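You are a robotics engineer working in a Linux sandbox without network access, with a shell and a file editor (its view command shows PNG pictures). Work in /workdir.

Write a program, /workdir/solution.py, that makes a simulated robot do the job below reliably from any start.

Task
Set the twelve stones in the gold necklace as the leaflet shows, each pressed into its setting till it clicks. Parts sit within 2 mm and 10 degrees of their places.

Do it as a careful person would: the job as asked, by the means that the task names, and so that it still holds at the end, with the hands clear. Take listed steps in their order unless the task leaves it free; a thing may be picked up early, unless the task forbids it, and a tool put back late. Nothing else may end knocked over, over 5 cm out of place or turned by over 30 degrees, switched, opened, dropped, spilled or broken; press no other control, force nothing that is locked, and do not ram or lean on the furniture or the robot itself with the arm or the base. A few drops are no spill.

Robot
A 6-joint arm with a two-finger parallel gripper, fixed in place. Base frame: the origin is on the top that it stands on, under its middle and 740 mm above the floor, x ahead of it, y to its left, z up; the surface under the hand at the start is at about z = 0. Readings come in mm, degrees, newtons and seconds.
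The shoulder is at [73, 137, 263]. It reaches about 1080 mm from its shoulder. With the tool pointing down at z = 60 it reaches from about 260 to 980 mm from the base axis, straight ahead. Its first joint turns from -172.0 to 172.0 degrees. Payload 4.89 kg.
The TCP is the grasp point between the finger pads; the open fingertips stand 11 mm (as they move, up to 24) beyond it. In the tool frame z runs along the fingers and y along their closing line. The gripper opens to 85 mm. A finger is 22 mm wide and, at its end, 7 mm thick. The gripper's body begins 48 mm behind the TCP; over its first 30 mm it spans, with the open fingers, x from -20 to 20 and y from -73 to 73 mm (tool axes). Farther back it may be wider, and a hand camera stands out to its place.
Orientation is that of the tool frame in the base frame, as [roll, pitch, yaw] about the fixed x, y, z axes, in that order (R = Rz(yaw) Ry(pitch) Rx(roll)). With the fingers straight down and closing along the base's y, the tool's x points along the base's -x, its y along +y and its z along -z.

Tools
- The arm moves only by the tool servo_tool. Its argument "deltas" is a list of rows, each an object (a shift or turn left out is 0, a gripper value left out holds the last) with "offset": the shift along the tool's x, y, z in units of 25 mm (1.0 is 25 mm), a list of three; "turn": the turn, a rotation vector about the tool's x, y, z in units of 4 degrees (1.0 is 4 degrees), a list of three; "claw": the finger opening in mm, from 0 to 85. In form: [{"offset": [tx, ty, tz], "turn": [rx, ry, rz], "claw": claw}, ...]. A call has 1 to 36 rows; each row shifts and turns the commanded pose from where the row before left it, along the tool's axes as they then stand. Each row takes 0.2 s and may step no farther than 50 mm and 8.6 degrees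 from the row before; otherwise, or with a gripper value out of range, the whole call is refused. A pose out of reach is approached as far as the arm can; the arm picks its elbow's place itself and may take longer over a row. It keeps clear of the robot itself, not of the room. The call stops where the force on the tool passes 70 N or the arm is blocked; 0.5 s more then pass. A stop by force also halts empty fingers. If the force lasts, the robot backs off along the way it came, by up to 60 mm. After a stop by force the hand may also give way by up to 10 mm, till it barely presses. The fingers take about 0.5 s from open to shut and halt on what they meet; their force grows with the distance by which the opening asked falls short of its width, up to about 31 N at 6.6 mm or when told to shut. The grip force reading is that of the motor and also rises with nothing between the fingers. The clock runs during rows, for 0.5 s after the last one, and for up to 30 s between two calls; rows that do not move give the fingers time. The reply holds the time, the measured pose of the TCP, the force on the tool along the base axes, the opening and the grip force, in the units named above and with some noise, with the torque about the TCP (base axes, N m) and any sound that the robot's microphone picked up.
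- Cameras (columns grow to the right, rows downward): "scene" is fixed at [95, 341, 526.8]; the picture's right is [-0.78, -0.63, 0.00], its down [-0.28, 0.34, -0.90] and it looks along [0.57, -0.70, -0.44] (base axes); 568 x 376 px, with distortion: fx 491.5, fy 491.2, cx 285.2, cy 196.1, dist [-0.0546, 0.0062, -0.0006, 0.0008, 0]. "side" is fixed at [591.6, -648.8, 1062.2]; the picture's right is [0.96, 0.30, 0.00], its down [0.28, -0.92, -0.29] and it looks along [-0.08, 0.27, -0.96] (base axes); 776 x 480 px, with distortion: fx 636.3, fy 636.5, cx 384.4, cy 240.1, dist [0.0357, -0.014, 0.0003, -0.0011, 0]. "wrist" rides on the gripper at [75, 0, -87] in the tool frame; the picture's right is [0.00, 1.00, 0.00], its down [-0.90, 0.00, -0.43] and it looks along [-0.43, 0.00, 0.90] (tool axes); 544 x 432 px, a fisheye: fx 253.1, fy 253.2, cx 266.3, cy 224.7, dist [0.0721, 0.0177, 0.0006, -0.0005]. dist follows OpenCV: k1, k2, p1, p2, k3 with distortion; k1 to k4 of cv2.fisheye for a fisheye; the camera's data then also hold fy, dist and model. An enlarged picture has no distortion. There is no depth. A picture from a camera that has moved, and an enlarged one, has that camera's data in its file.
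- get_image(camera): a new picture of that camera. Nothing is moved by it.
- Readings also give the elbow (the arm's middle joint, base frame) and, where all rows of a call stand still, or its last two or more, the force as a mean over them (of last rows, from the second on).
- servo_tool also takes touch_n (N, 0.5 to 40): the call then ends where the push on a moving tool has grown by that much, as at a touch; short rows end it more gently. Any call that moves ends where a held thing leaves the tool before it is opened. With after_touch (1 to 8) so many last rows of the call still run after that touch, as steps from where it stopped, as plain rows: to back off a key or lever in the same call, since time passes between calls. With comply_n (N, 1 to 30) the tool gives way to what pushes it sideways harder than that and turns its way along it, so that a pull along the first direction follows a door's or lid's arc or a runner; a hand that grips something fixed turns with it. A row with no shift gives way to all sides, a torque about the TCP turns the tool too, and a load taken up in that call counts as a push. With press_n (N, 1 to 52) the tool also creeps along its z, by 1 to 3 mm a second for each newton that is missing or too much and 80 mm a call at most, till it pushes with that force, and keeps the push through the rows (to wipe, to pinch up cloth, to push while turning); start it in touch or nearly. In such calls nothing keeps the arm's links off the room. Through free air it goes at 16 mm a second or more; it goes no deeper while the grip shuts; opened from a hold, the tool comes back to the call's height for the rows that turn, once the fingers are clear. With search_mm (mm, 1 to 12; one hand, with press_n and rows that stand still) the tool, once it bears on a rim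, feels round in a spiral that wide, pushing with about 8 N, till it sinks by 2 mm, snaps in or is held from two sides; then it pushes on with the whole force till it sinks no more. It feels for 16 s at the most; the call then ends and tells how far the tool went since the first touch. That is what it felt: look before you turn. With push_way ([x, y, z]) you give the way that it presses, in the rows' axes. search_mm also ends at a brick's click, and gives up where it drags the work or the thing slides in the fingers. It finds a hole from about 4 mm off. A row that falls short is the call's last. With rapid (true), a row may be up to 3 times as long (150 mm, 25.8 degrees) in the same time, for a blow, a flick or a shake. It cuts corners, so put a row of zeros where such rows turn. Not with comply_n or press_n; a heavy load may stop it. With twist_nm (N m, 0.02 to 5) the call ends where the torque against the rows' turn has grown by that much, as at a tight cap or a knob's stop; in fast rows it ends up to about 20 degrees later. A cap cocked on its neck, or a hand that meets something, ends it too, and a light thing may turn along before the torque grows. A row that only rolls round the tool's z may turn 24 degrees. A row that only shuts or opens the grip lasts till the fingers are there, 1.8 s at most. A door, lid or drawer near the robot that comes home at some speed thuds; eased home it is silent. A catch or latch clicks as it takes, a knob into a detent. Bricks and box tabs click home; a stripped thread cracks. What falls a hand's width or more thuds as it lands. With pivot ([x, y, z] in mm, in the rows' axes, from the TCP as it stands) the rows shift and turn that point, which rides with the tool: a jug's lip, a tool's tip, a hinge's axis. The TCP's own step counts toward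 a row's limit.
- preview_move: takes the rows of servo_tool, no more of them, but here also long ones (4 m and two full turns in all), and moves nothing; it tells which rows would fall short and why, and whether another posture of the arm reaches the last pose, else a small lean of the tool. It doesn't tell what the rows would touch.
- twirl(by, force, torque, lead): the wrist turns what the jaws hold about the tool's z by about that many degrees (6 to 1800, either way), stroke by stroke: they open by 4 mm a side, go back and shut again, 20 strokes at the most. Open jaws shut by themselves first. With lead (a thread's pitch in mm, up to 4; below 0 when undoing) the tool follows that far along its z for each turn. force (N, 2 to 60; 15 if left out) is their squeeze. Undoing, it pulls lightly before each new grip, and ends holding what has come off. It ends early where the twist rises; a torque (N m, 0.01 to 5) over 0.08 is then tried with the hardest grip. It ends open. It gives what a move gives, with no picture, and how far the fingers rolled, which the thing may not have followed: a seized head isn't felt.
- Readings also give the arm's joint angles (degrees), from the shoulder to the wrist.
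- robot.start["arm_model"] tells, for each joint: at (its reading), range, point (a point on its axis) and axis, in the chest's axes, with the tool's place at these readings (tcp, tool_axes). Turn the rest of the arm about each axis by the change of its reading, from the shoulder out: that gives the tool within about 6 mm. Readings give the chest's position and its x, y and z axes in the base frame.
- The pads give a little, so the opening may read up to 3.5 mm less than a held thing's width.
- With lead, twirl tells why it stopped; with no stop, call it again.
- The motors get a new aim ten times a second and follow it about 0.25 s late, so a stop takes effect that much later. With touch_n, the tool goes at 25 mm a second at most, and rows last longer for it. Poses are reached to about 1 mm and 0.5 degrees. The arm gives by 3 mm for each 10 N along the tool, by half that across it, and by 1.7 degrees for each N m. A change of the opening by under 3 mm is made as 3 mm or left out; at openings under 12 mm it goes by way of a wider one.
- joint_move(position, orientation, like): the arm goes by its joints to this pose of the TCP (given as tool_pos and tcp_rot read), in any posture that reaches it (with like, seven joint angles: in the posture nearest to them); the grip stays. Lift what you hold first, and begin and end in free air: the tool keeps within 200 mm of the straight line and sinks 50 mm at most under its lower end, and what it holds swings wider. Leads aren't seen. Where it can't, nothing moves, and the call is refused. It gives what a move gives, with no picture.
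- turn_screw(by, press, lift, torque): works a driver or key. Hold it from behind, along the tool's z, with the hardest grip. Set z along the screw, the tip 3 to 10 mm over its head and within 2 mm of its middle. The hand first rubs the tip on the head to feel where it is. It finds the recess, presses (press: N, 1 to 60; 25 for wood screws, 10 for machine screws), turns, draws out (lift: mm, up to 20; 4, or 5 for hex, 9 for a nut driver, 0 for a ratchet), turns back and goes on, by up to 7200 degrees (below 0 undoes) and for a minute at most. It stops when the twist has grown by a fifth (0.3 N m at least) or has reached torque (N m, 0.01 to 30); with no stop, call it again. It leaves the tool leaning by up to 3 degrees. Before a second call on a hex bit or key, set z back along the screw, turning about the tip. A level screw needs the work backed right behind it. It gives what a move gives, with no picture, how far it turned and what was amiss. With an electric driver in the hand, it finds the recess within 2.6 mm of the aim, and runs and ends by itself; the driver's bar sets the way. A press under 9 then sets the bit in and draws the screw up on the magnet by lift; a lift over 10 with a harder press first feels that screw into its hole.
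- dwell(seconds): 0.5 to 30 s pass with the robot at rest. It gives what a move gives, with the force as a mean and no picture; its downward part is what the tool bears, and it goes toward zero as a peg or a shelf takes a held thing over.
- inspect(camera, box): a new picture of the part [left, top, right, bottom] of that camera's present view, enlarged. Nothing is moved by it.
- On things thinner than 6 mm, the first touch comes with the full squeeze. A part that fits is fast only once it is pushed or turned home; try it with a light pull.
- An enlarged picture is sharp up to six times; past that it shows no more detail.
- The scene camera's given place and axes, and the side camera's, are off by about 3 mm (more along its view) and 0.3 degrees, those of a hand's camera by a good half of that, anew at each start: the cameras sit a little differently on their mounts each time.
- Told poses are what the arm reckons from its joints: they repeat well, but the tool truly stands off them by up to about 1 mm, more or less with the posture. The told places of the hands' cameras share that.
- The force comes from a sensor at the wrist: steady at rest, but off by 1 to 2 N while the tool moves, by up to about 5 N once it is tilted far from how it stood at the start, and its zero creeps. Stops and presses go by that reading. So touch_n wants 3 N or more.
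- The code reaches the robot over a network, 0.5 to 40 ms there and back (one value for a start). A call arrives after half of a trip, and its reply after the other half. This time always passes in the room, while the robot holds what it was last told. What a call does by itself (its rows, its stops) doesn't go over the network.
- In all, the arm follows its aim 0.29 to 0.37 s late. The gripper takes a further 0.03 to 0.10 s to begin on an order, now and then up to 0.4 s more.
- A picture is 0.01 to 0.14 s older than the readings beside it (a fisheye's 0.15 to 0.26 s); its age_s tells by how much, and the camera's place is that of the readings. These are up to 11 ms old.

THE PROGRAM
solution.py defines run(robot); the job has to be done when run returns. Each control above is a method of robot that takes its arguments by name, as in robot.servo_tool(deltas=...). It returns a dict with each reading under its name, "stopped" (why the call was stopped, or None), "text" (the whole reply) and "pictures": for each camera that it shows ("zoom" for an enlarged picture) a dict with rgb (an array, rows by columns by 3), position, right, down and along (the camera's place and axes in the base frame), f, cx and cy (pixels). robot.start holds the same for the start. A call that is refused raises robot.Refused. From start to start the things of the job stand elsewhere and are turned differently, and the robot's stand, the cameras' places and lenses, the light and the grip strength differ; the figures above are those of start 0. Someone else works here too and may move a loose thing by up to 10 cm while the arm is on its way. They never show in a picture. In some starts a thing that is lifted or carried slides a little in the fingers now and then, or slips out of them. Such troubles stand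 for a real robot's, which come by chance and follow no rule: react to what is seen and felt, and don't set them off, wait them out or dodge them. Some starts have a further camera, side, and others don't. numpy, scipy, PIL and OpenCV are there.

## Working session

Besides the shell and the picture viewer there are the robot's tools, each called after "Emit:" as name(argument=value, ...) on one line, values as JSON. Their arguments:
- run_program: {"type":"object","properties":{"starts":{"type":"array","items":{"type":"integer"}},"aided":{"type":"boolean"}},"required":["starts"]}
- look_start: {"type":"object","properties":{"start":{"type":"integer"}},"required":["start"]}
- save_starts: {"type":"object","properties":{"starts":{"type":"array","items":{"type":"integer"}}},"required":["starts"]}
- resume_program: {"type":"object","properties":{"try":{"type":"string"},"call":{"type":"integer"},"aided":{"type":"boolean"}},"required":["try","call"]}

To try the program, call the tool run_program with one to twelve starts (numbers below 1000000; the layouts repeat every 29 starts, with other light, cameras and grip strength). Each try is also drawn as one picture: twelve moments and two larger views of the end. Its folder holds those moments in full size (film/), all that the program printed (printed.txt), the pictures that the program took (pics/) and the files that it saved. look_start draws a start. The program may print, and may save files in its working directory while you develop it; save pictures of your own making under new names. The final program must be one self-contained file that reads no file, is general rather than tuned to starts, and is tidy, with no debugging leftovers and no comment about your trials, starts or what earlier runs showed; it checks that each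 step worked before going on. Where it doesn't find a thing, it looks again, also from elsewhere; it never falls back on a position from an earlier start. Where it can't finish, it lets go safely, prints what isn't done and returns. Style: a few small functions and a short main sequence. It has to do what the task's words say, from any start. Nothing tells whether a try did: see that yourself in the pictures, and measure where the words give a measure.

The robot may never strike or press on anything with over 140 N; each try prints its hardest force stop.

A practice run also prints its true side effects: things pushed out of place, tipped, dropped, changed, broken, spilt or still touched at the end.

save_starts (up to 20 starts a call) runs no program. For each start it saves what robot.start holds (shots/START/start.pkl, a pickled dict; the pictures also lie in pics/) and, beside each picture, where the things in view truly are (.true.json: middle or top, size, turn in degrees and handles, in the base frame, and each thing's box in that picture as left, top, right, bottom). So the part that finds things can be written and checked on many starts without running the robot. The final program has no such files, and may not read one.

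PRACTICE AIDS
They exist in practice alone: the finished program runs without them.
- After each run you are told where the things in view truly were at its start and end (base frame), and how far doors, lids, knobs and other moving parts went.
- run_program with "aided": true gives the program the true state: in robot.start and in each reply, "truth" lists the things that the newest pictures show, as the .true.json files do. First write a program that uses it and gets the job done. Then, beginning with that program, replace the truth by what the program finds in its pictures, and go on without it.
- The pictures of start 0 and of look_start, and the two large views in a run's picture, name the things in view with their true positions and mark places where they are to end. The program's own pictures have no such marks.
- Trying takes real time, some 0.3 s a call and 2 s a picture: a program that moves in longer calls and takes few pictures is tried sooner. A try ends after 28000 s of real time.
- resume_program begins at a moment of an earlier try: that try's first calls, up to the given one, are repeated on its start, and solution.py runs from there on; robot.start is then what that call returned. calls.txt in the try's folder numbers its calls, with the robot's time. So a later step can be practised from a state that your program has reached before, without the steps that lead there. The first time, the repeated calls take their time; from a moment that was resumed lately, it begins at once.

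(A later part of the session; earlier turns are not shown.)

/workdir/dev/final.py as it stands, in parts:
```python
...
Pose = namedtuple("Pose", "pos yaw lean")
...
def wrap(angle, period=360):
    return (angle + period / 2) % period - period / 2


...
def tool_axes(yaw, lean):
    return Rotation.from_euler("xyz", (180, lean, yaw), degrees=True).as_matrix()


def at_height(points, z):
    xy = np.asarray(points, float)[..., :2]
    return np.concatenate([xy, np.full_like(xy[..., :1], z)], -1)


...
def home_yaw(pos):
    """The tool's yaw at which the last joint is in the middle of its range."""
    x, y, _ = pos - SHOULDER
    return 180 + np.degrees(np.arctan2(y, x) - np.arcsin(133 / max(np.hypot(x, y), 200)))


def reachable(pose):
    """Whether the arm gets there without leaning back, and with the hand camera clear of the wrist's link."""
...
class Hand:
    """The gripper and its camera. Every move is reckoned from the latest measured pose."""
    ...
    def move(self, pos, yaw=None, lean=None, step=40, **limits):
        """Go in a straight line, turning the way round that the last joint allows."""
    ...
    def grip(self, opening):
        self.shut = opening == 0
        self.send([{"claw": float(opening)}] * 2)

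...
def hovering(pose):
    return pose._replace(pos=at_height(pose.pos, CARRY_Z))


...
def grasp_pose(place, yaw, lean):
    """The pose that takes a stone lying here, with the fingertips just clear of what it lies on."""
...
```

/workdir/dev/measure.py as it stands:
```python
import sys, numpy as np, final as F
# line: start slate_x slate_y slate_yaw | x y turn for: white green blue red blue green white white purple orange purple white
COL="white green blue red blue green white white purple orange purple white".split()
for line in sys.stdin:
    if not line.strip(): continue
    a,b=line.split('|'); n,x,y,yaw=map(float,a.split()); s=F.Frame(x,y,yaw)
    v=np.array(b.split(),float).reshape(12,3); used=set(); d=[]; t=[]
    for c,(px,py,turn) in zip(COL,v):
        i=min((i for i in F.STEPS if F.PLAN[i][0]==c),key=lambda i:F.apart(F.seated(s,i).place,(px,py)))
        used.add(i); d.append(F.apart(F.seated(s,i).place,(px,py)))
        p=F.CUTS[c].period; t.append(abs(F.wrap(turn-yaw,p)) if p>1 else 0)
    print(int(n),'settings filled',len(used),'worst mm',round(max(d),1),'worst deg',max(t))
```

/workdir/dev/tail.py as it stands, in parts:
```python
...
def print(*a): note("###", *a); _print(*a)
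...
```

```bash
cd /workdir/dev; md5sum ../solution.py; python3 measure.py <<'EOF'
1011 635 -324 -45 | 606 -241 -31 589 -276 135 591 -315 107 611 -348 -45 644 -368 140 682 -371 45 548 -304 -26 717 -355 -145 615 -400 -46 582 -376 135 559 -343 -44 654 -411 13
1012 636 -325 -45 | 549 -305 157 590 -277 -135 645 -369 6 612 -349 -44 592 -316 -10 684 -371 135 606 -242 0 656 -412 -179 617 -401 136 583 -377 -135 560 -344 -45 719 -355 104
1013 636 -254 -45 | 606 -171 96 590 -206 136 645 -298 -170 612 -278 -42 592 -245 11 683 -300 137 718 -284 30 549 -234 -162 616 -330 -44 583 -306 -135 560 -273 -44 655 -341 164
1014 670 -290 -45 | 641 -207 21 625 -242 -45 626 -281 -16 646 -314 136 679 -334 -168 718 -336 135 753 -320 82 690 -377 -112 595 -309 -45 618 -342 45 651 -366 133 584 -270 146
1015 635 -324 -45 | 605 -241 47 589 -276 -45 591 -315 -160 610 -348 134 644 -368 34 682 -370 46 717 -354 -148 548 -304 30 559 -343 135 582 -376 -135 615 -400 136 654 -411 -127
1016 636 -254 -45 | 607 -171 -169 684 -300 -134 592 -245 43 612 -278 136 645 -298 161 590 -206 134 656 -341 132 549 -234 -167 617 -330 -44 584 -307 135 560 -273 135 719 -284 -13
1017 635 -324 -45 | 606 -241 -69 683 -370 -44 591 -315 98 611 -348 135 644 -368 126 590 -276 -45 655 -411 -167 718 -354 80 560 -343 136 583 -376 135 616 -400 -45 549 -304 32
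1018 635 -254 -45 | 606 -171 112 589 -206 -45 591 -245 48 611 -278 -44 644 -298 65 683 -300 135 548 -234 -166 718 -284 101 616 -330 -43 583 -306 -45 559 -273 137 655 -341 25
1019 706 -324 -45 | 619 -304 15 660 -276 -136 662 -315 38 682 -348 -45 715 -368 -142 753 -370 45 725 -411 141 788 -354 170 686 -400 -44 653 -377 133 630 -343 135 676 -241 -11
EOF
```

```text
d4c3db44e53b2615c479175d80bebd3a  ../solution.py
1011 settings filled 12 worst mm 1.7 worst deg 1.0
1012 settings filled 12 worst mm 0.8 worst deg 1.0
1013 settings filled 12 worst mm 1.0 worst deg 3.0
1014 settings filled 12 worst mm 1.0 worst deg 2.0
1015 settings filled 12 worst mm 1.0 worst deg 1.0
1016 settings filled 12 worst mm 0.8 worst deg 1.0
1017 settings filled 12 worst mm 1.0 worst deg 1.0
1018 settings filled 12 worst mm 0.6 worst deg 2.0
1019 settings filled 12 worst mm 1.1 worst deg 2.0
```

Emit:
run_program(starts=[1020,1021,1022,1023,1024,1025,1026,1027,1028,1029], aided=false)

```text
start 1020: the program ran to its end; ended at 482 s after 276 calls; force stops 0; side effects: none; picture: runs/027_start1020/film.png
truly, at the start (base frame, mm): white pearl button middle [539.0, 749.0, 6.0], turned -64.0 degrees; square green stone middle [517.0, 554.0, 6.0], turned 97.0 degrees; round blue stone middle [550.0, 843.0, 6.0], turned -145.0 degrees; oval red stone middle [144.0, 662.0, 6.0], turned 82.0 degrees; round blue stone middle [432.0, 841.0, 6.0], turned -140.0 degrees; square green stone middle [612.0, 654.0, 6.0], turned -167.0 degrees; white pearl button middle [296.0, 513.0, 6.0], turned 147.0 degrees; white pearl button middle [561.0, 660.0, 6.0], turned -130.0 degrees; oval purple stone middle [445.0, 621.0, 6.0], turned -171.0 degrees; square orange stone middle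 [47.0, 530.0, 6.0], turned -41.0 degrees; oval purple stone middle [261.0, 485.0, 6.0], turned -100.0 degrees; white pearl button middle [499.0, 868.0, 6.0], turned 180.0 degrees; teal crystal drop middle [101.0, 362.0, 19.0], turned -135.0 degrees; white pearl bead middle [62.0, 399.0, 8.0], turned -147.0 degrees; white pearl bead middle [59.0, 322.0, 8.0], turned 180.0 degrees; setting slate middle [325.0, 707.0, 10.0], turned 45.0 degrees
truly, at the end (base frame, mm): white pearl button middle [411.0, 725.0, 24.0], turned -64.0 degrees; square green stone middle [276.0, 660.0, 24.0], turned 135.0 degrees; round blue stone middle [368.0, 715.0, 24.0], turned -147.0 degrees; oval red stone middle [348.0, 682.0, 24.0], turned 45.0 degrees; round blue stone middle [315.0, 662.0, 24.0], turned 150.0 degrees; square green stone middle [371.0, 753.0, 24.0], turned -135.0 degrees; white pearl button middle [241.0, 676.0, 24.0], turned 147.0 degrees; white pearl button middle [304.0, 619.0, 24.0], turned -130.0 degrees; oval purple stone middle [343.0, 630.0, 24.0], turned -134.0 degrees; square orange stone middle [377.0, 653.0, 24.0], turned -45.0 degrees; oval purple stone middle [400.0, 686.0, 24.0], turned -134.0 degrees; white pearl button middle [354.0, 789.0, 24.0], turned 160.0 degrees; setting slate middle [324.0, 706.0, 10.0], turned 45.0 degrees; necklace leaflet middle [145.0, 930.0, 133.0], turned 40.0 degrees
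All twelve stones are set.

start 1021: the program ran to its end; ended at 454 s after 278 calls; force stops 0; side effects: none; picture: runs/027_start1021/film.png
truly, at the start (base frame, mm): white pearl button middle [424.0, -152.0, 6.0], turned -29.0 degrees; square green stone middle [690.0, -481.0, 6.0], turned -14.0 degrees; round blue stone middle [709.0, -519.0, 6.0], turned -3.0 degrees; oval red stone middle [462.0, -102.0, 6.0], turned -178.0 degrees; round blue stone middle [870.0, -505.0, 6.0], turned -167.0 degrees; square green stone middle [721.0, -442.0, 6.0], turned 147.0 degrees; white pearl button middle [770.0, -479.0, 6.0], turned -118.0 degrees; white pearl button middle [710.0, -594.0, 6.0], turned -45.0 degrees; oval purple stone middle [514.0, -55.0, 6.0], turned 159.0 degrees; square orange stone middle [499.0, -391.0, 6.0], turned 143.0 degrees; oval purple stone middle [512.0, -447.0, 6.0], turned -150.0 degrees; white pearl button middle [659.0, -591.0, 6.0], turned 151.0 degrees; setting slate middle [636.0, -325.0, 10.0], turned -45.0 degrees; blue barrel bead middle [366.0, -25.0, 10.0], turned 79.0 degrees; gold spacer bead middle [397.0, 10.0, 5.0], turned 17.0 degrees; white pearl bead middle [328.0, -62.0, 8.0], turned 123.0 degrees
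truly, at the end (base frame, mm): white pearl button middle [606.0, -242.0, 24.0], turned -30.0 degrees; square green stone middle [684.0, -371.0, 24.0], turned -45.0 degrees; round blue stone middle [592.0, -316.0, 24.0], turned -8.0 degrees; oval red stone middle [612.0, -349.0, 24.0], turned 135.0 degrees; round blue stone middle [645.0, -369.0, 24.0], turned -176.0 degrees; square green stone middle [590.0, -277.0, 24.0], turned -136.0 degrees; white pearl button middle [719.0, -355.0, 24.0], turned -118.0 degrees; white pearl button middle [656.0, -412.0, 24.0], turned -29.0 degrees; oval purple stone middle [617.0, -401.0, 24.0], turned 136.0 degrees; square orange stone middle [584.0, -377.0, 24.0], turned 135.0 degrees; oval purple stone middle [560.0, -344.0, 24.0], turned -44.0 degrees; white pearl button middle [549.0, -305.0, 24.0], turned 151.0 degrees; setting slate middle [636.0, -325.0, 10.0], turned -45.0 degrees; necklace leaflet middle [813.0, -124.0, 133.0], turned -49.0 degrees
All twelve stones are set.

start 1022: the program ran to its end; ended at 440 s after 254 calls; force stops 0; side effects: none; picture: runs/027_start1022/film.png
truly, at the start (base frame, mm): white pearl button middle [270.0, -418.0, 6.0], turned 135.0 degrees; square green stone middle [180.0, -414.0, 6.0], turned 54.0 degrees; round blue stone middle [178.0, -780.0, 6.0], turned 147.0 degrees; oval red stone middle [277.0, -368.0, 6.0], turned 44.0 degrees; round blue stone middle [127.0, -735.0, 6.0], turned -23.0 degrees; square green stone middle [277.0, -814.0, 6.0], turned 106.0 degrees; white pearl button middle [401.0, -780.0, 6.0], turned -140.0 degrees; white pearl button middle [436.0, -887.0, 6.0], turned -77.0 degrees; oval purple stone middle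 [432.0, -368.0, 6.0], turned 92.0 degrees; square orange stone middle [232.0, -476.0, 6.0], turned -163.0 degrees; oval purple stone middle [106.0, -632.0, 6.0], turned 179.0 degrees; white pearl button middle [85.0, -818.0, 6.0], turned 168.0 degrees; setting slate middle [270.0, -630.0, 10.0], turned -90.0 degrees; necklace leaflet middle [549.0, -630.0, 133.0], turned -90.0 degrees
truly, at the end (base frame, mm): white pearl button middle [307.0, -549.0, 24.0], turned 135.0 degrees; square green stone middle [271.0, -562.0, 24.0], turned 90.0 degrees; round blue stone middle [245.0, -666.0, 24.0], turned 147.0 degrees; oval red stone middle [236.0, -629.0, 24.0], turned 90.0 degrees; round blue stone middle [245.0, -591.0, 24.0], turned -22.0 degrees; square green stone middle [271.0, -695.0, 24.0], turned 90.0 degrees; white pearl button middle [307.0, -708.0, 24.0], turned -140.0 degrees; white pearl button middle [222.0, -704.0, 24.0], turned -118.0 degrees; oval purple stone middle [202.0, -669.0, 24.0], turned 90.0 degrees; square orange stone middle [196.0, -629.0, 24.0], turned -180.0 degrees; oval purple stone middle [202.0, -589.0, 24.0], turned -89.0 degrees; white pearl button middle [222.0, -553.0, 24.0], turned 169.0 degrees; setting slate middle [270.0, -629.0, 10.0], turned -90.0 degrees; necklace leaflet middle [549.0, -630.0, 133.0], turned -90.0 degrees
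All twelve stones are set.

start 1023: the program ran to its end; ended at 1491 s after 973 calls; force stops 0; side effects: none; picture: runs/027_start1023/film.png
truly, at the start (base frame, mm): white pearl button middle [335.0, -423.0, 6.0], turned 32.0 degrees; square green stone middle [220.0, -449.0, 6.0], turned 87.0 degrees; round blue stone middle [381.0, -842.0, 6.0], turned 167.0 degrees; oval red stone middle [256.0, -416.0, 6.0], turned 170.0 degrees; round blue stone middle [67.0, -580.0, 6.0], turned -95.0 degrees; square green stone middle [95.0, -787.0, 6.0], turned -32.0 degrees; white pearl button middle [357.0, -950.0, 6.0], turned 58.0 degrees; white pearl button middle [259.0, -805.0, 6.0], turned 110.0 degrees; oval purple stone middle [143.0, -292.0, 6.0], turned -18.0 degrees; square orange stone middle [306.0, -311.0, 6.0], turned 165.0 degrees; oval purple stone middle [154.0, -438.0, 6.0], turned -39.0 degrees; white pearl button middle [102.0, -622.0, 6.0], turned 180.0 degrees; setting slate middle [270.0, -630.0, 10.0], turned -90.0 degrees; blue barrel bead middle [291.0, -226.0, 10.0], turned 34.0 degrees; necklace leaflet middle [543.0, -584.0, 133.0], turned -84.0 degrees; white pearl bead middle [238.0, -226.0, 8.0], turned 78.0 degrees
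truly, at the end (base frame, mm): white pearl button middle [308.0, -550.0, 24.0], turned 33.0 degrees; square green stone middle [271.0, -563.0, 24.0], turned 90.0 degrees; round blue stone middle [245.0, -667.0, 24.0], turned 168.0 degrees; oval red stone middle [236.0, -629.0, 24.0], turned -89.0 degrees; round blue stone middle [245.0, -592.0, 24.0], turned -94.0 degrees; square green stone middle [271.0, -696.0, 24.0], turned -90.0 degrees; white pearl button middle [357.0, -950.0, 6.0], turned 58.0 degrees; white pearl button middle [308.0, -709.0, 24.0], turned 111.0 degrees; oval purple stone middle [80.0, -249.0, 6.0], turned -12.0 degrees; square orange stone middle [196.0, -629.0, 24.0], turned -180.0 degrees; oval purple stone middle [203.0, -589.0, 24.0], turned -89.0 degrees; white pearl button middle [102.0, -622.0, 6.0], turned 180.0 degrees; setting slate middle [270.0, -629.0, 10.0], turned -90.0 degrees; necklace leaflet middle [543.0, -584.0, 133.0], turned -84.0 degrees
With 9 stones set: the purple stone is not where it was
With 9 stones set: a place was out of reach
With 9 stones set: a place was out of reach
With 9 stones set: the purple stone is not where it was
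With 9 stones set: a place was out of reach
With 9 stones set: a place was out of reach
With 9 stones set: the purple stone is not where it was
With 9 stones set: a place was out of reach
With 9 stones set: the purple stone is not where it was
With 9 stones set: a place was out of reach
With 9 stones set: a place was out of reach
With 9 stones set: the purple stone is not where it was
With 9 stones set: a place was out of reach
With 9 stones set: a place was out of reach
With 9 stones set: the purple stone is not where it was
With 9 stones set: a place was out of reach
With 9 stones set: the purple stone is not where it was
With 9 stones set: a place was out of reach
With 9 stones set: a place was out of reach
With 9 stones set: a place was out of reach
Not done: purple, white, white

start 1024: the program ran to its end; ended at 470 s after 281 calls; force stops 0; side effects: none; picture: runs/027_start1024/film.png
truly, at the start (base frame, mm): white pearl button middle [642.0, -107.0, 6.0], turned -136.0 degrees; square green stone middle [518.0, -398.0, 6.0], turned 28.0 degrees; round blue stone middle [981.0, -489.0, 6.0], turned 5.0 degrees; oval red stone middle [489.0, -295.0, 6.0], turned 91.0 degrees; round blue stone middle [600.0, -458.0, 6.0], turned 84.0 degrees; square green stone middle [780.0, -488.0, 6.0], turned 0.0 degrees; white pearl button middle [603.0, -530.0, 6.0], turned -158.0 degrees; white pearl button middle [463.0, -355.0, 6.0], turned 78.0 degrees; oval purple stone middle [462.0, -160.0, 6.0], turned -94.0 degrees; square orange stone middle [615.0, -155.0, 6.0], turned 65.0 degrees; oval purple stone middle [517.0, -149.0, 6.0], turned -3.0 degrees; white pearl button middle [849.0, -527.0, 6.0], turned -86.0 degrees;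 teal crystal drop middle [362.0, -101.0, 19.0], turned 135.0 degrees; white pearl bead middle [399.0, -62.0, 8.0], turned 123.0 degrees; white pearl bead middle [322.0, -59.0, 8.0], turned 90.0 degrees; blue barrel bead middle [355.0, -25.0, 10.0], turned -20.0 degrees
truly, at the end (base frame, mm): white pearl button middle [677.0, -242.0, 24.0], turned -136.0 degrees; square green stone middle [661.0, -277.0, 24.0], turned 45.0 degrees; round blue stone middle [716.0, -369.0, 24.0], turned -10.0 degrees; oval red stone middle [682.0, -349.0, 24.0], turned 135.0 degrees; round blue stone middle [663.0, -316.0, 24.0], turned 84.0 degrees; square green stone middle [754.0, -371.0, 24.0], turned -45.0 degrees; white pearl button middle [726.0, -412.0, 24.0], turned -157.0 degrees; white pearl button middle [620.0, -305.0, 24.0], turned 79.0 degrees; oval purple stone middle [687.0, -401.0, 24.0], turned -45.0 degrees; square orange stone middle [654.0, -377.0, 24.0], turned 45.0 degrees; oval purple stone middle [631.0, -344.0, 24.0], turned -44.0 degrees; white pearl button middle [789.0, -355.0, 24.0], turned -111.0 degrees; setting slate middle [706.0, -325.0, 10.0], turned -45.0 degrees; necklace leaflet middle [839.0, -100.0, 133.0], turned -46.0 degrees
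All twelve stones are set.

start 1025: the program ran to its end; ended at 457 s after 279 calls; force stops 0; side effects: none; picture: runs/027_start1025/film.png
truly, at the start (base frame, mm): white pearl button middle [587.0, -214.0, 6.0], turned 133.0 degrees; square green stone middle [563.0, -377.0, 6.0], turned 113.0 degrees; round blue stone middle [844.0, -524.0, 6.0], turned -149.0 degrees; oval red stone middle [576.0, -80.0, 6.0], turned 71.0 degrees; round blue stone middle [801.0, -510.0, 6.0], turned -36.0 degrees; square green stone middle [885.0, -623.0, 6.0], turned 83.0 degrees; white pearl button middle [825.0, -452.0, 6.0], turned -86.0 degrees; white pearl button middle [761.0, -497.0, 6.0], turned -57.0 degrees; oval purple stone middle [499.0, -379.0, 6.0], turned -110.0 degrees; square orange stone middle [534.0, -269.0, 6.0], turned 143.0 degrees; oval purple stone middle [644.0, -494.0, 6.0], turned 147.0 degrees; white pearl button middle [607.0, -591.0, 6.0], turned 54.0 degrees; teal crystal drop middle [362.0, -101.0, 19.0], turned 135.0 degrees; white pearl bead middle [399.0, -62.0, 8.0], turned 123.0 degrees; white pearl bead middle [322.0, -59.0, 8.0], turned 90.0 degrees; blue barrel bead middle [436.0, -25.0, 10.0], turned 79.0 degrees
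truly, at the end (base frame, mm): white pearl button middle [677.0, -242.0, 24.0], turned 134.0 degrees; square green stone middle [660.0, -277.0, 24.0], turned 135.0 degrees; round blue stone middle [715.0, -369.0, 24.0], turned 171.0 degrees; oval red stone middle [682.0, -349.0, 24.0], turned 136.0 degrees; round blue stone middle [662.0, -315.0, 24.0], turned -34.0 degrees; square green stone middle [754.0, -371.0, 24.0], turned 45.0 degrees; white pearl button middle [789.0, -355.0, 24.0], turned -86.0 degrees; white pearl button middle [619.0, -304.0, 24.0], turned -57.0 degrees; oval purple stone middle [630.0, -344.0, 24.0], turned -45.0 degrees; square orange stone middle [654.0, -377.0, 24.0], turned 135.0 degrees; oval purple stone middle [687.0, -400.0, 24.0], turned 135.0 degrees; white pearl button middle [726.0, -412.0, 24.0], turned 55.0 degrees; setting slate middle [706.0, -325.0, 10.0], turned -45.0 degrees; necklace leaflet middle [889.0, -135.0, 133.0], turned -40.0 degrees
All twelve stones are set.

start 1026: the program ran to its end; ended at 447 s after 281 calls; force stops 0; side effects: none; picture: runs/027_start1026/film.png
truly, at the start (base frame, mm): white pearl button middle [413.0, -336.0, 6.0], turned 180.0 degrees; square green stone middle [528.0, -211.0, 6.0], turned -7.0 degrees; round blue stone middle [763.0, -505.0, 6.0], turned 25.0 degrees; oval red stone middle [432.0, -204.0, 6.0], turned -152.0 degrees; round blue stone middle [748.0, -600.0, 6.0], turned 151.0 degrees; square green stone middle [827.0, -463.0, 6.0], turned -23.0 degrees; white pearl button middle [741.0, -535.0, 6.0], turned -50.0 degrees; white pearl button middle [542.0, -481.0, 6.0], turned -8.0 degrees; oval purple stone middle [469.0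, -155.0, 6.0], turned 47.0 degrees; square orange stone middle [579.0, -113.0, 6.0], turned 124.0 degrees; oval purple stone middle [486.0, -246.0, 6.0], turned -22.0 degrees; white pearl button middle [658.0, -567.0, 6.0], turned -148.0 degrees; teal crystal drop middle [291.0, -101.0, 19.0], turned 135.0 degrees; white pearl bead middle [328.0, -62.0, 8.0], turned 123.0 degrees; blue barrel bead middle [366.0, -25.0, 10.0], turned 79.0 degrees; setting slate middle [636.0, -325.0, 10.0], turned -45.0 degrees
truly, at the end (base frame, mm): white pearl button middle [607.0, -241.0, 24.0], turned -180.0 degrees; square green stone middle [590.0, -276.0, 24.0], turned -45.0 degrees; round blue stone middle [592.0, -315.0, 24.0], turned 25.0 degrees; oval red stone middle [612.0, -348.0, 24.0], turned -45.0 degrees; round blue stone middle [645.0, -368.0, 24.0], turned 151.0 degrees; square green stone middle [684.0, -370.0, 24.0], turned -45.0 degrees; white pearl button middle [719.0, -354.0, 24.0], turned -50.0 degrees; white pearl button middle [549.0, -304.0, 24.0], turned -7.0 degrees; oval purple stone middle [617.0, -400.0, 24.0], turned 136.0 degrees; square orange stone middle [583.0, -376.0, 24.0], turned 135.0 degrees; oval purple stone middle [560.0, -343.0, 24.0], turned -45.0 degrees; white pearl button middle [656.0, -411.0, 24.0], turned -148.0 degrees; setting slate middle [636.0, -324.0, 10.0], turned -45.0 degrees; necklace leaflet middle [797.0, -105.0, 133.0], turned -35.0 degrees
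All twelve stones are set.

start 1027: the program ran to its end; ended at 450 s after 282 calls; force stops 0; side effects: none; picture: runs/027_start1027/film.png
truly, at the start (base frame, mm): white pearl button middle [481.0, -239.0, 6.0], turned -66.0 degrees; square green stone middle [523.0, -134.0, 6.0], turned -116.0 degrees; round blue stone middle [652.0, -466.0, 6.0], turned 22.0 degrees; oval red stone middle [547.0, -75.0, 6.0], turned 158.0 degrees; round blue stone middle [647.0, -583.0, 6.0], turned -99.0 degrees; square green stone middle [975.0, -363.0, 6.0], turned 93.0 degrees; white pearl button middle [745.0, -465.0, 6.0], turned -165.0 degrees; white pearl button middle [466.0, -299.0, 6.0], turned -64.0 degrees; oval purple stone middle [543.0, -178.0, 6.0], turned 144.0 degrees; square orange stone middle [448.0, -150.0, 6.0], turned -165.0 degrees; oval purple stone middle [513.0, -466.0, 6.0], turned -34.0 degrees; white pearl button middle [803.0, -511.0, 6.0], turned -163.0 degrees; necklace leaflet middle [774.0, -42.0, 133.0], turned -39.0 degrees; setting slate middle [672.0, -290.0, 10.0], turned -45.0 degrees; gold spacer bead middle [433.0, 46.0, 5.0], turned 17.0 degrees; blue barrel bead middle [401.0, 10.0, 10.0], turned 79.0 degrees
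truly, at the end (base frame, mm): white pearl button middle [642.0, -207.0, 24.0], turned -66.0 degrees; square green stone middle [625.0, -242.0, 24.0], turned -135.0 degrees; round blue stone middle [627.0, -280.0, 24.0], turned 22.0 degrees; oval red stone middle [647.0, -314.0, 24.0], turned 136.0 degrees; round blue stone middle [680.0, -334.0, 24.0], turned -99.0 degrees; square green stone middle [719.0, -336.0, 24.0], turned 45.0 degrees; white pearl button middle [754.0, -319.0, 24.0], turned -165.0 degrees; white pearl button middle [584.0, -269.0, 24.0], turned -63.0 degrees; oval purple stone middle [595.0, -308.0, 24.0], turned 134.0 degrees; square orange stone middle [619.0, -342.0, 24.0], turned -138.0 degrees; oval purple stone middle [652.0, -365.0, 24.0], turned -44.0 degrees; white pearl button middle [691.0, -376.0, 24.0], turned -163.0 degrees; setting slate middle [671.0, -290.0, 10.0], turned -45.0 degrees; necklace leaflet middle [774.0, -42.0, 133.0], turned -39.0 degrees
All twelve stones are set.

start 1028: the program ran to its end; ended at 634 s after 405 calls; force stops 0; side effects: none; picture: runs/027_start1028/film.png
truly, at the start (base frame, mm): white pearl button middle [480.0, -245.0, 6.0], turned -120.0 degrees; square green stone middle [530.0, -280.0, 6.0], turned 145.0 degrees; round blue stone middle [771.0, -600.0, 6.0], turned -87.0 degrees; oval red stone middle [489.0, -313.0, 6.0], turned -18.0 degrees; round blue stone middle [790.0, -494.0, 6.0], turned -93.0 degrees; square green stone middle [699.0, -553.0, 6.0], turned -37.0 degrees; white pearl button middle [869.0, -499.0, 6.0], turned -88.0 degrees; white pearl button middle [634.0, -479.0, 6.0], turned 10.0 degrees; oval purple stone middle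 [536.0, -159.0, 6.0], turned 40.0 degrees; square orange stone middle [428.0, -216.0, 6.0], turned -172.0 degrees; oval purple stone middle [459.0, -157.0, 6.0], turned -140.0 degrees; white pearl button middle [556.0, -408.0, 6.0], turned 136.0 degrees; gold spacer bead middle [468.0, 10.0, 5.0], turned 17.0 degrees; blue barrel bead middle [436.0, -25.0, 10.0], turned 79.0 degrees; white pearl bead middle [431.0, 47.0, 8.0], turned -173.0 degrees; white pearl bead middle [399.0, -62.0, 8.0], turned 123.0 degrees
truly, at the end (base frame, mm): white pearl button middle [677.0, -242.0, 24.0], turned -121.0 degrees; square green stone middle [661.0, -277.0, 24.0], turned 135.0 degrees; round blue stone middle [716.0, -369.0, 24.0], turned -118.0 degrees; oval red stone middle [682.0, -349.0, 24.0], turned -45.0 degrees; round blue stone middle [663.0, -316.0, 24.0], turned -93.0 degrees; square green stone middle [754.0, -371.0, 24.0], turned -45.0 degrees; white pearl button middle [789.0, -354.0, 24.0], turned -102.0 degrees; white pearl button middle [726.0, -412.0, 24.0], turned 10.0 degrees; oval purple stone middle [631.0, -344.0, 24.0], turned 135.0 degrees; square orange stone middle [654.0, -377.0, 24.0], turned -135.0 degrees; oval purple stone middle [687.0, -401.0, 24.0], turned -45.0 degrees; white pearl button middle [620.0, -305.0, 24.0], turned 136.0 degrees; setting slate middle [706.0, -325.0, 10.0], turned -45.0 degrees; necklace leaflet middle [950.0, -186.0, 133.0], turned -49.0 degrees
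With 4 stones set: stopped in row 1: the held thing left the tool; the commanded pose is now the measured one
With 4 stones set: the green stone did not click into its setting
With 7 stones set: the orange stone is not where it was
All twelve stones are set.

start 1029: the program ran to its end; ended at 485 s after 263 calls; force stops 0; side effects: none; picture: runs/027_start1029/film.png
truly, at the start (base frame, mm): white pearl button middle [525.0, -422.0, 6.0], turned 23.0 degrees; square green stone middle [510.0, -536.0, 6.0], turned -68.0 degrees; round blue stone middle [896.0, -553.0, 6.0], turned -116.0 degrees; oval red stone middle [556.0, -167.0, 6.0], turned -155.0 degrees; round blue stone middle [563.0, -471.0, 6.0], turned -168.0 degrees; square green stone middle [602.0, -539.0, 6.0], turned -149.0 degrees; white pearl button middle [864.0, -656.0, 6.0], turned -117.0 degrees; white pearl button middle [669.0, -625.0, 6.0], turned -115.0 degrees; oval purple stone middle [440.0, -223.0, 6.0], turned -172.0 degrees; square orange stone middle [430.0, -381.0, 6.0], turned 0.0 degrees; oval purple stone middle [584.0, -249.0, 6.0], turned -21.0 degrees; white pearl button middle [841.0, -482.0, 6.0], turned -26.0 degrees; sun catcher leaflet middle [420.0, 222.0, 133.0], turned -45.0 degrees; white pearl bead middle [431.0, -23.0, 8.0], turned -173.0 degrees; gold spacer bead middle [468.0, -60.0, 5.0], turned 17.0 degrees; purple round bead middle [359.0, -16.0, 9.0], turned -26.0 degrees
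truly, at the end (base frame, mm): white pearl button middle [677.0, -312.0, 24.0], turned 23.0 degrees; square green stone middle [754.0, -441.0, 24.0], turned -44.0 degrees; round blue stone middle [716.0, -439.0, 24.0], turned -129.0 degrees; oval red stone middle [682.0, -419.0, 24.0], turned 135.0 degrees; round blue stone middle [663.0, -386.0, 24.0], turned -167.0 degrees; square green stone middle [660.0, -348.0, 24.0], turned -135.0 degrees; white pearl button middle [726.0, -482.0, 24.0], turned -117.0 degrees; white pearl button middle [620.0, -375.0, 24.0], turned -116.0 degrees; oval purple stone middle [687.0, -471.0, 24.0], turned 135.0 degrees; square orange stone middle [654.0, -448.0, 24.0], turned -45.0 degrees; oval purple stone middle [631.0, -414.0, 24.0], turned -44.0 degrees; white pearl button middle [789.0, -425.0, 24.0], turned -97.0 degrees; setting slate middle [706.0, -395.0, 10.0], turned -45.0 degrees; necklace leaflet middle [868.0, -204.0, 133.0], turned -44.0 degrees
All twelve stones are set.
```

```bash
cd /workdir; ls runs/027_start1023/pics | wc -l; ls runs/027_start1023/pics | sed -n 70,130p | tr '\n' ' '; echo; sed -n 195,275p runs/027_start1023/calls.txt | tr '\n' ';'
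```

```text
708
1011_zoom.png 1013_zoom.json 1013_zoom.png 1015_zoom.json 1015_zoom.png 1017_zoom.json 1017_zoom.png 1019_zoom.json 1019_zoom.png 1021_zoom.json 1021_zoom.png 1023_zoom.json 1023_zoom.png 1025_zoom.json 1025_zoom.png 108_zoom.json 108_zoom.png 116_zoom.json 116_zoom.png 124_zoom.json 124_zoom.png 133_zoom.json 133_zoom.png 140_zoom.json 140_zoom.png 149_zoom.json 149_zoom.png 156_zoom.json 156_zoom.png 164_zoom.json 164_zoom.png 171_zoom.json 171_zoom.png 179_zoom.json 179_zoom.png 187_zoom.json 187_zoom.png 195_zoom.json 195_zoom.png 202_zoom.json 202_zoom.png 208_zoom.json 208_zoom.png 222_zoom.json 222_zoom.png 228_zoom.json 228_zoom.png 230_zoom.json 230_zoom.png 232_zoom.json 232_zoom.png 235_wrist.json 235_wrist.png 237_zoom.json 237_zoom.png 239_zoom.json 239_zoom.png 241_zoom.json 241_zoom.png 243_zoom.json 243_zoom.png 
195 330.0 s servo_tool;196 330.0 s inspect;197 334.5 s servo_tool;198 334.6 s inspect;199 337.9 s servo_tool;200 337.9 s get_image;201 342.1 s servo_tool;202 342.1 s inspect;203 343.5 s servo_tool;204 343.6 s inspect;205 345.9 s servo_tool;206 345.9 s inspect;207 347.4 s servo_tool;208 347.4 s inspect;209 350.5 s servo_tool;210 350.6 s inspect;211 352.0 s servo_tool;212 352.0 s inspect;213 354.2 s servo_tool;214 354.2 s inspect;215 355.6 s servo_tool;216 355.7 s inspect;217 357.2 s servo_tool;218 357.2 s inspect;219 358.7 s servo_tool;220 358.7 s inspect;221 361.7 s servo_tool;222 361.7 s inspect;223 363.1 s servo_tool;224 363.2 s inspect;225 365.5 s servo_tool;226 366.9 s servo_tool;227 373.1 s servo_tool;228 374.0 s servo_tool;229 374.8 s servo_tool;230 375.6 s servo_tool;231 376.9 s servo_tool;232 384.7 s servo_tool;233 386.1 s servo_tool;234 387.5 s servo_tool;235 388.8 s servo_tool;236 388.8 s inspect;237 391.9 s servo_tool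;238 391.9 s inspect;239 396.5 s servo_tool;240 396.5 s inspect;241 399.9 s servo_tool;242 399.9 s get_image;243 404.0 s servo_tool;244 404.1 s inspect;245 405.5 s servo_tool;246 405.5 s inspect;247 407.9 s servo_tool;248 407.9 s inspect;249 409.4 s servo_tool;250 409.4 s inspect;251 412.5 s servo_tool;252 412.5 s inspect;253 414.0 s servo_tool;254 414.0 s inspect;255 416.3 s servo_tool;256 416.4 s inspect;257 417.8 s servo_tool;258 417.8 s inspect;259 420.4 s servo_tool;260 420.4 s inspect;261 421.9 s servo_tool;262 421.9 s inspect;263 424.4 s servo_tool;264 424.5 s inspect;265 425.9 s servo_tool;266 425.9 s inspect;267 428.1 s servo_tool;268 429.8 s servo_tool;269 436.0 s servo_tool;270 436.8 s servo_tool;271 437.6 s servo_tool;272 438.5 s servo_tool;273 439.7 s servo_tool;274 447.5 s servo_tool;275 448.9 s servo_tool;
```

View /workdir/runs/027_start1023/film.png

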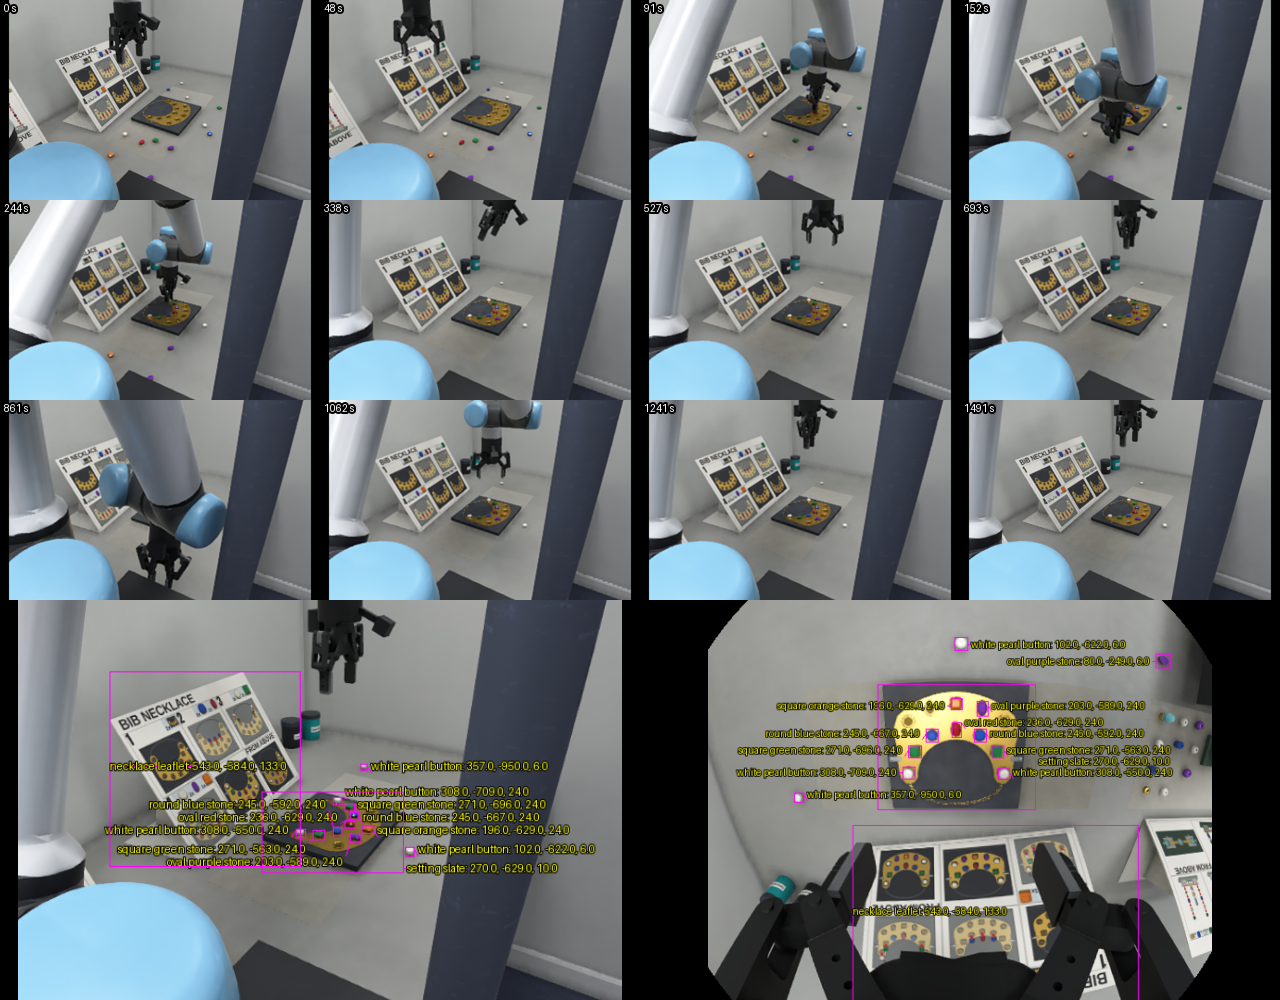

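```bash
cd /workdir/dev; cat > probe.py <<'EOF'


import pickle
def rows_to(hand, pos, yaw, lean, step=40):
    start, end = (np.array([*p.pos, home_yaw(p.pos) + wrap(p.yaw - home_yaw(p.pos)), p.lean]) for p in (hand.pose, Pose(np.array(pos, float), yaw, lean)))
    count = 1 + int(max(np.linalg.norm((end - start)[:3]) / 100, np.linalg.norm((end - start)[3:]) / 30))
    rows, axes = [], hand.axes
    for point in np.linspace(start, end, count + 1)[1:]:
        after = tool_axes(*point[3:])
        turn = Rotation.from_matrix(axes.T @ after).as_rotvec(degrees=True)
        rows.append({"offset": ((end - start)[:3] / count @ axes / 25).tolist(), "turn": (turn / 4).tolist()})
        axes = after
    return rows

def run(robot):
    hand = Hand(robot)
    out = open("probe.txt", "w")
    hand.move(at_height(hand.pos, 310)); hand.move((200, -450, 310), 90, 0); hand.grip(25)
    hand.move((130, -380, 150), home_yaw(np.array([130, -380, 0])), 0)
    first = True
    for lean in (0, 15, 30, -15):
        for turn in range(-180, 180, 30):
            place = np.array([80, -249, 0.])
            yaw = home_yaw(place) + turn
            g = grasp_pose(place, yaw, lean) if lean >= 0 else Pose(place + (0, 0, 30), yaw, lean)
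            for pose in (hovering(g), g):
                r = robot.preview_move(deltas=rows_to(hand, *pose))
                if first: print({k: v for k, v in r.items() if k != "pictures"}); first = False
                print(lean, turn, round(pose.pos[2]), reachable(pose), r["text"].replace("\n", " ")[:330], file=out, flush=True)
EOF
cat final.py probe.py > ../solution.py
```

```text
(no output)
```

Emit:
run_program(starts=[1023], aided=true)

```text
start 1023: the program ran to its end; ended at 11 s after 100 calls; force stops 0; side effects: none; picture: runs/028_start1023/film.png
truly, at the start (base frame, mm): white pearl button middle [335.0, -423.0, 6.0], turned 32.0 degrees; square green stone middle [220.0, -449.0, 6.0], turned 87.0 degrees; round blue stone middle [381.0, -842.0, 6.0], turned 167.0 degrees; oval red stone middle [256.0, -416.0, 6.0], turned 170.0 degrees; round blue stone middle [67.0, -580.0, 6.0], turned -95.0 degrees; square green stone middle [95.0, -787.0, 6.0], turned -32.0 degrees; white pearl button middle [357.0, -950.0, 6.0], turned 58.0 degrees; white pearl button middle [259.0, -805.0, 6.0], turned 110.0 degrees; oval purple stone middle [143.0, -292.0, 6.0], turned -18.0 degrees; square orange stone middle [306.0, -311.0, 6.0], turned 165.0 degrees; oval purple stone middle [154.0, -438.0, 6.0], turned -39.0 degrees; white pearl button middle [102.0, -622.0, 6.0], turned 180.0 degrees; setting slate middle [270.0, -630.0, 10.0], turned -90.0 degrees; blue barrel bead middle [291.0, -226.0, 10.0], turned 34.0 degrees; necklace leaflet middle [543.0, -584.0, 133.0], turned -84.0 degrees; white pearl bead middle [238.0, -226.0, 8.0], turned 78.0 degrees
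truly, at the end (base frame, mm): white pearl button middle [335.0, -423.0, 6.0], turned 32.0 degrees; square green stone middle [220.0, -449.0, 6.0], turned 87.0 degrees; round blue stone middle [381.0, -842.0, 6.0], turned 167.0 degrees; oval red stone middle [256.0, -416.0, 6.0], turned 170.0 degrees; round blue stone middle [67.0, -580.0, 6.0], turned -95.0 degrees; square green stone middle [95.0, -787.0, 6.0], turned -32.0 degrees; white pearl button middle [357.0, -950.0, 6.0], turned 58.0 degrees; white pearl button middle [259.0, -805.0, 6.0], turned 110.0 degrees; oval purple stone middle [143.0, -292.0, 6.0], turned -18.0 degrees; square orange stone middle [306.0, -311.0, 6.0], turned 165.0 degrees; oval purple stone middle [154.0, -438.0, 6.0], turned -39.0 degrees; white pearl button middle [102.0, -622.0, 6.0], turned 180.0 degrees; teal crystal drop middle [184.0, -227.0, 19.0], turned 90.0 degrees; white pearl bead middle [238.0, -226.0, 8.0], turned 78.0 degrees; white pearl bead middle [186.0, -169.0, 8.0], turned 45.0 degrees; blue barrel bead middle [291.0, -226.0, 10.0], turned 34.0 degrees
(row 6: the arm would meet the robot's body; short by 3.0 mm and 3.0 degrees; no clear posture reaches the last pose from here; it does with the tool turned by [7.0, 13.0, 0.0] degrees about the base axes)", 'truth': [{'name': 'white pearl button', 'centre': [335.0, -423.0, 6.0], 'size': [18.0, 18.0, 13.0], 'yaw': 32.0, 'tilt': 0, 'foot_top_z': [0.0, 13.0]}, {'name': 'square green stone', 'centre': [220.0, -449.0, 6.0], 'size': [17.0, 17.0, 13.0], 'yaw': 87.0, 'tilt': 0, 'foot_top_z': [0.0, 13.0]}, {'name': 'round blue stone', 'centre': [381.0, -842.0, 6.0], 'size': [18.0, 18.0, 13.0], 'yaw': 167.0, 'tilt': 0, 'foot_top_z': [0.0, 13.0]}, {'name': 'oval red stone',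 'centre': [256.0, -416.0, 6.0], 'size': [15.0, 23.0, 13.0], 'yaw': 170.0, 'tilt': 0, 'foot_top_z': [0.0, 13.0]}, {'name': 'round blue stone', 'centre': [67.0, -580.0, 6.0], 'size': [18.0, 18.0, 13.0], 'yaw': -95.0, 'tilt': 0, 'foot_top_z': [0.0, 13.0]}, {'name': 'square green stone', 'centre': [95.0, -787.0, 6.0], 'size': [17.0, 17.0, 13.0], 'yaw': -32.0, 'tilt': 0, 'foot_top_z': [0.0, 13.0]}, {'name': 'white pearl button', 'centre': [357.0, -950.0, 6.0], 'size': [18.0, 18.0, 13.0], 'yaw': 58.0, 'tilt': 0, 'foot_top_z': [0.0, 13.0]}, {'name': 'white pearl button', 'centre': [259.0, -805.0, 6.0], 'size': [18.0, 18.0, 13.0], 'yaw': 110.0, 'tilt': 0, 'foot_top_z': [0.0, 13.0]}, {'name': 'oval purple stone', 'centre': [143.0, -292.0, 6.0], 'size': [15.0, 23.0, 13.0], 'yaw': -18.0, 'tilt': 0, 'foot_top_z': [0.0, 13.0]}, {'name': 'square orange stone', 'centre': [306.0, -311.0, 6.0], 'size': [17.0, 17.0, 13.0], 'yaw': 165.0, 'tilt': 0, 'foot_top_z': [0.0, 13.0]}, {'name': 'oval purple stone', 'centre': [154.0, -438.0, 6.0], 'size': [15.0, 23.0, 13.0], 'yaw': -39.0, 'tilt': 0, 'foot_top_z': [0.0, 13.0]}, {'name': 'white pearl button', 'centre': [102.0, -622.0, 6.0], 'size': [18.0, 18.0, 13.0], 'yaw': 180.0, 'tilt': 0, 'foot_top_z': [0.0, 13.0]}, {'name': 'teal crystal drop', 'centre': [184.0, -227.0, 19.0], 'size': [20.0, 20.0, 37.0], 'yaw': 90.0, 'tilt': 0, 'foot_top_z': [0.0, 37.0]}, {'name': 'white pearl bead', 'centre': [238.0, -226.0, 8.0], 'size': [18.0, 18.0, 15.0], 'yaw': 78.0, 'tilt': 0, 'foot_top_z': [0.0, 15.0]}, {'name': 'white pearl bead', 'centre': [186.0, -169.0, 8.0], 'size': [18.0, 18.0, 15.0], 'yaw': 45.0, 'tilt': 0, 'foot_top_z': [0.0, 15.0]}, {'name': 'blue barrel bead', 'centre': [291.0, -226.0, 10.0], 'size': [17.0, 17.0, 20.0], 'yaw': 34.0, 'tilt': 0, 'foot_top_z':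 [0.0, 20.0]}]}
```

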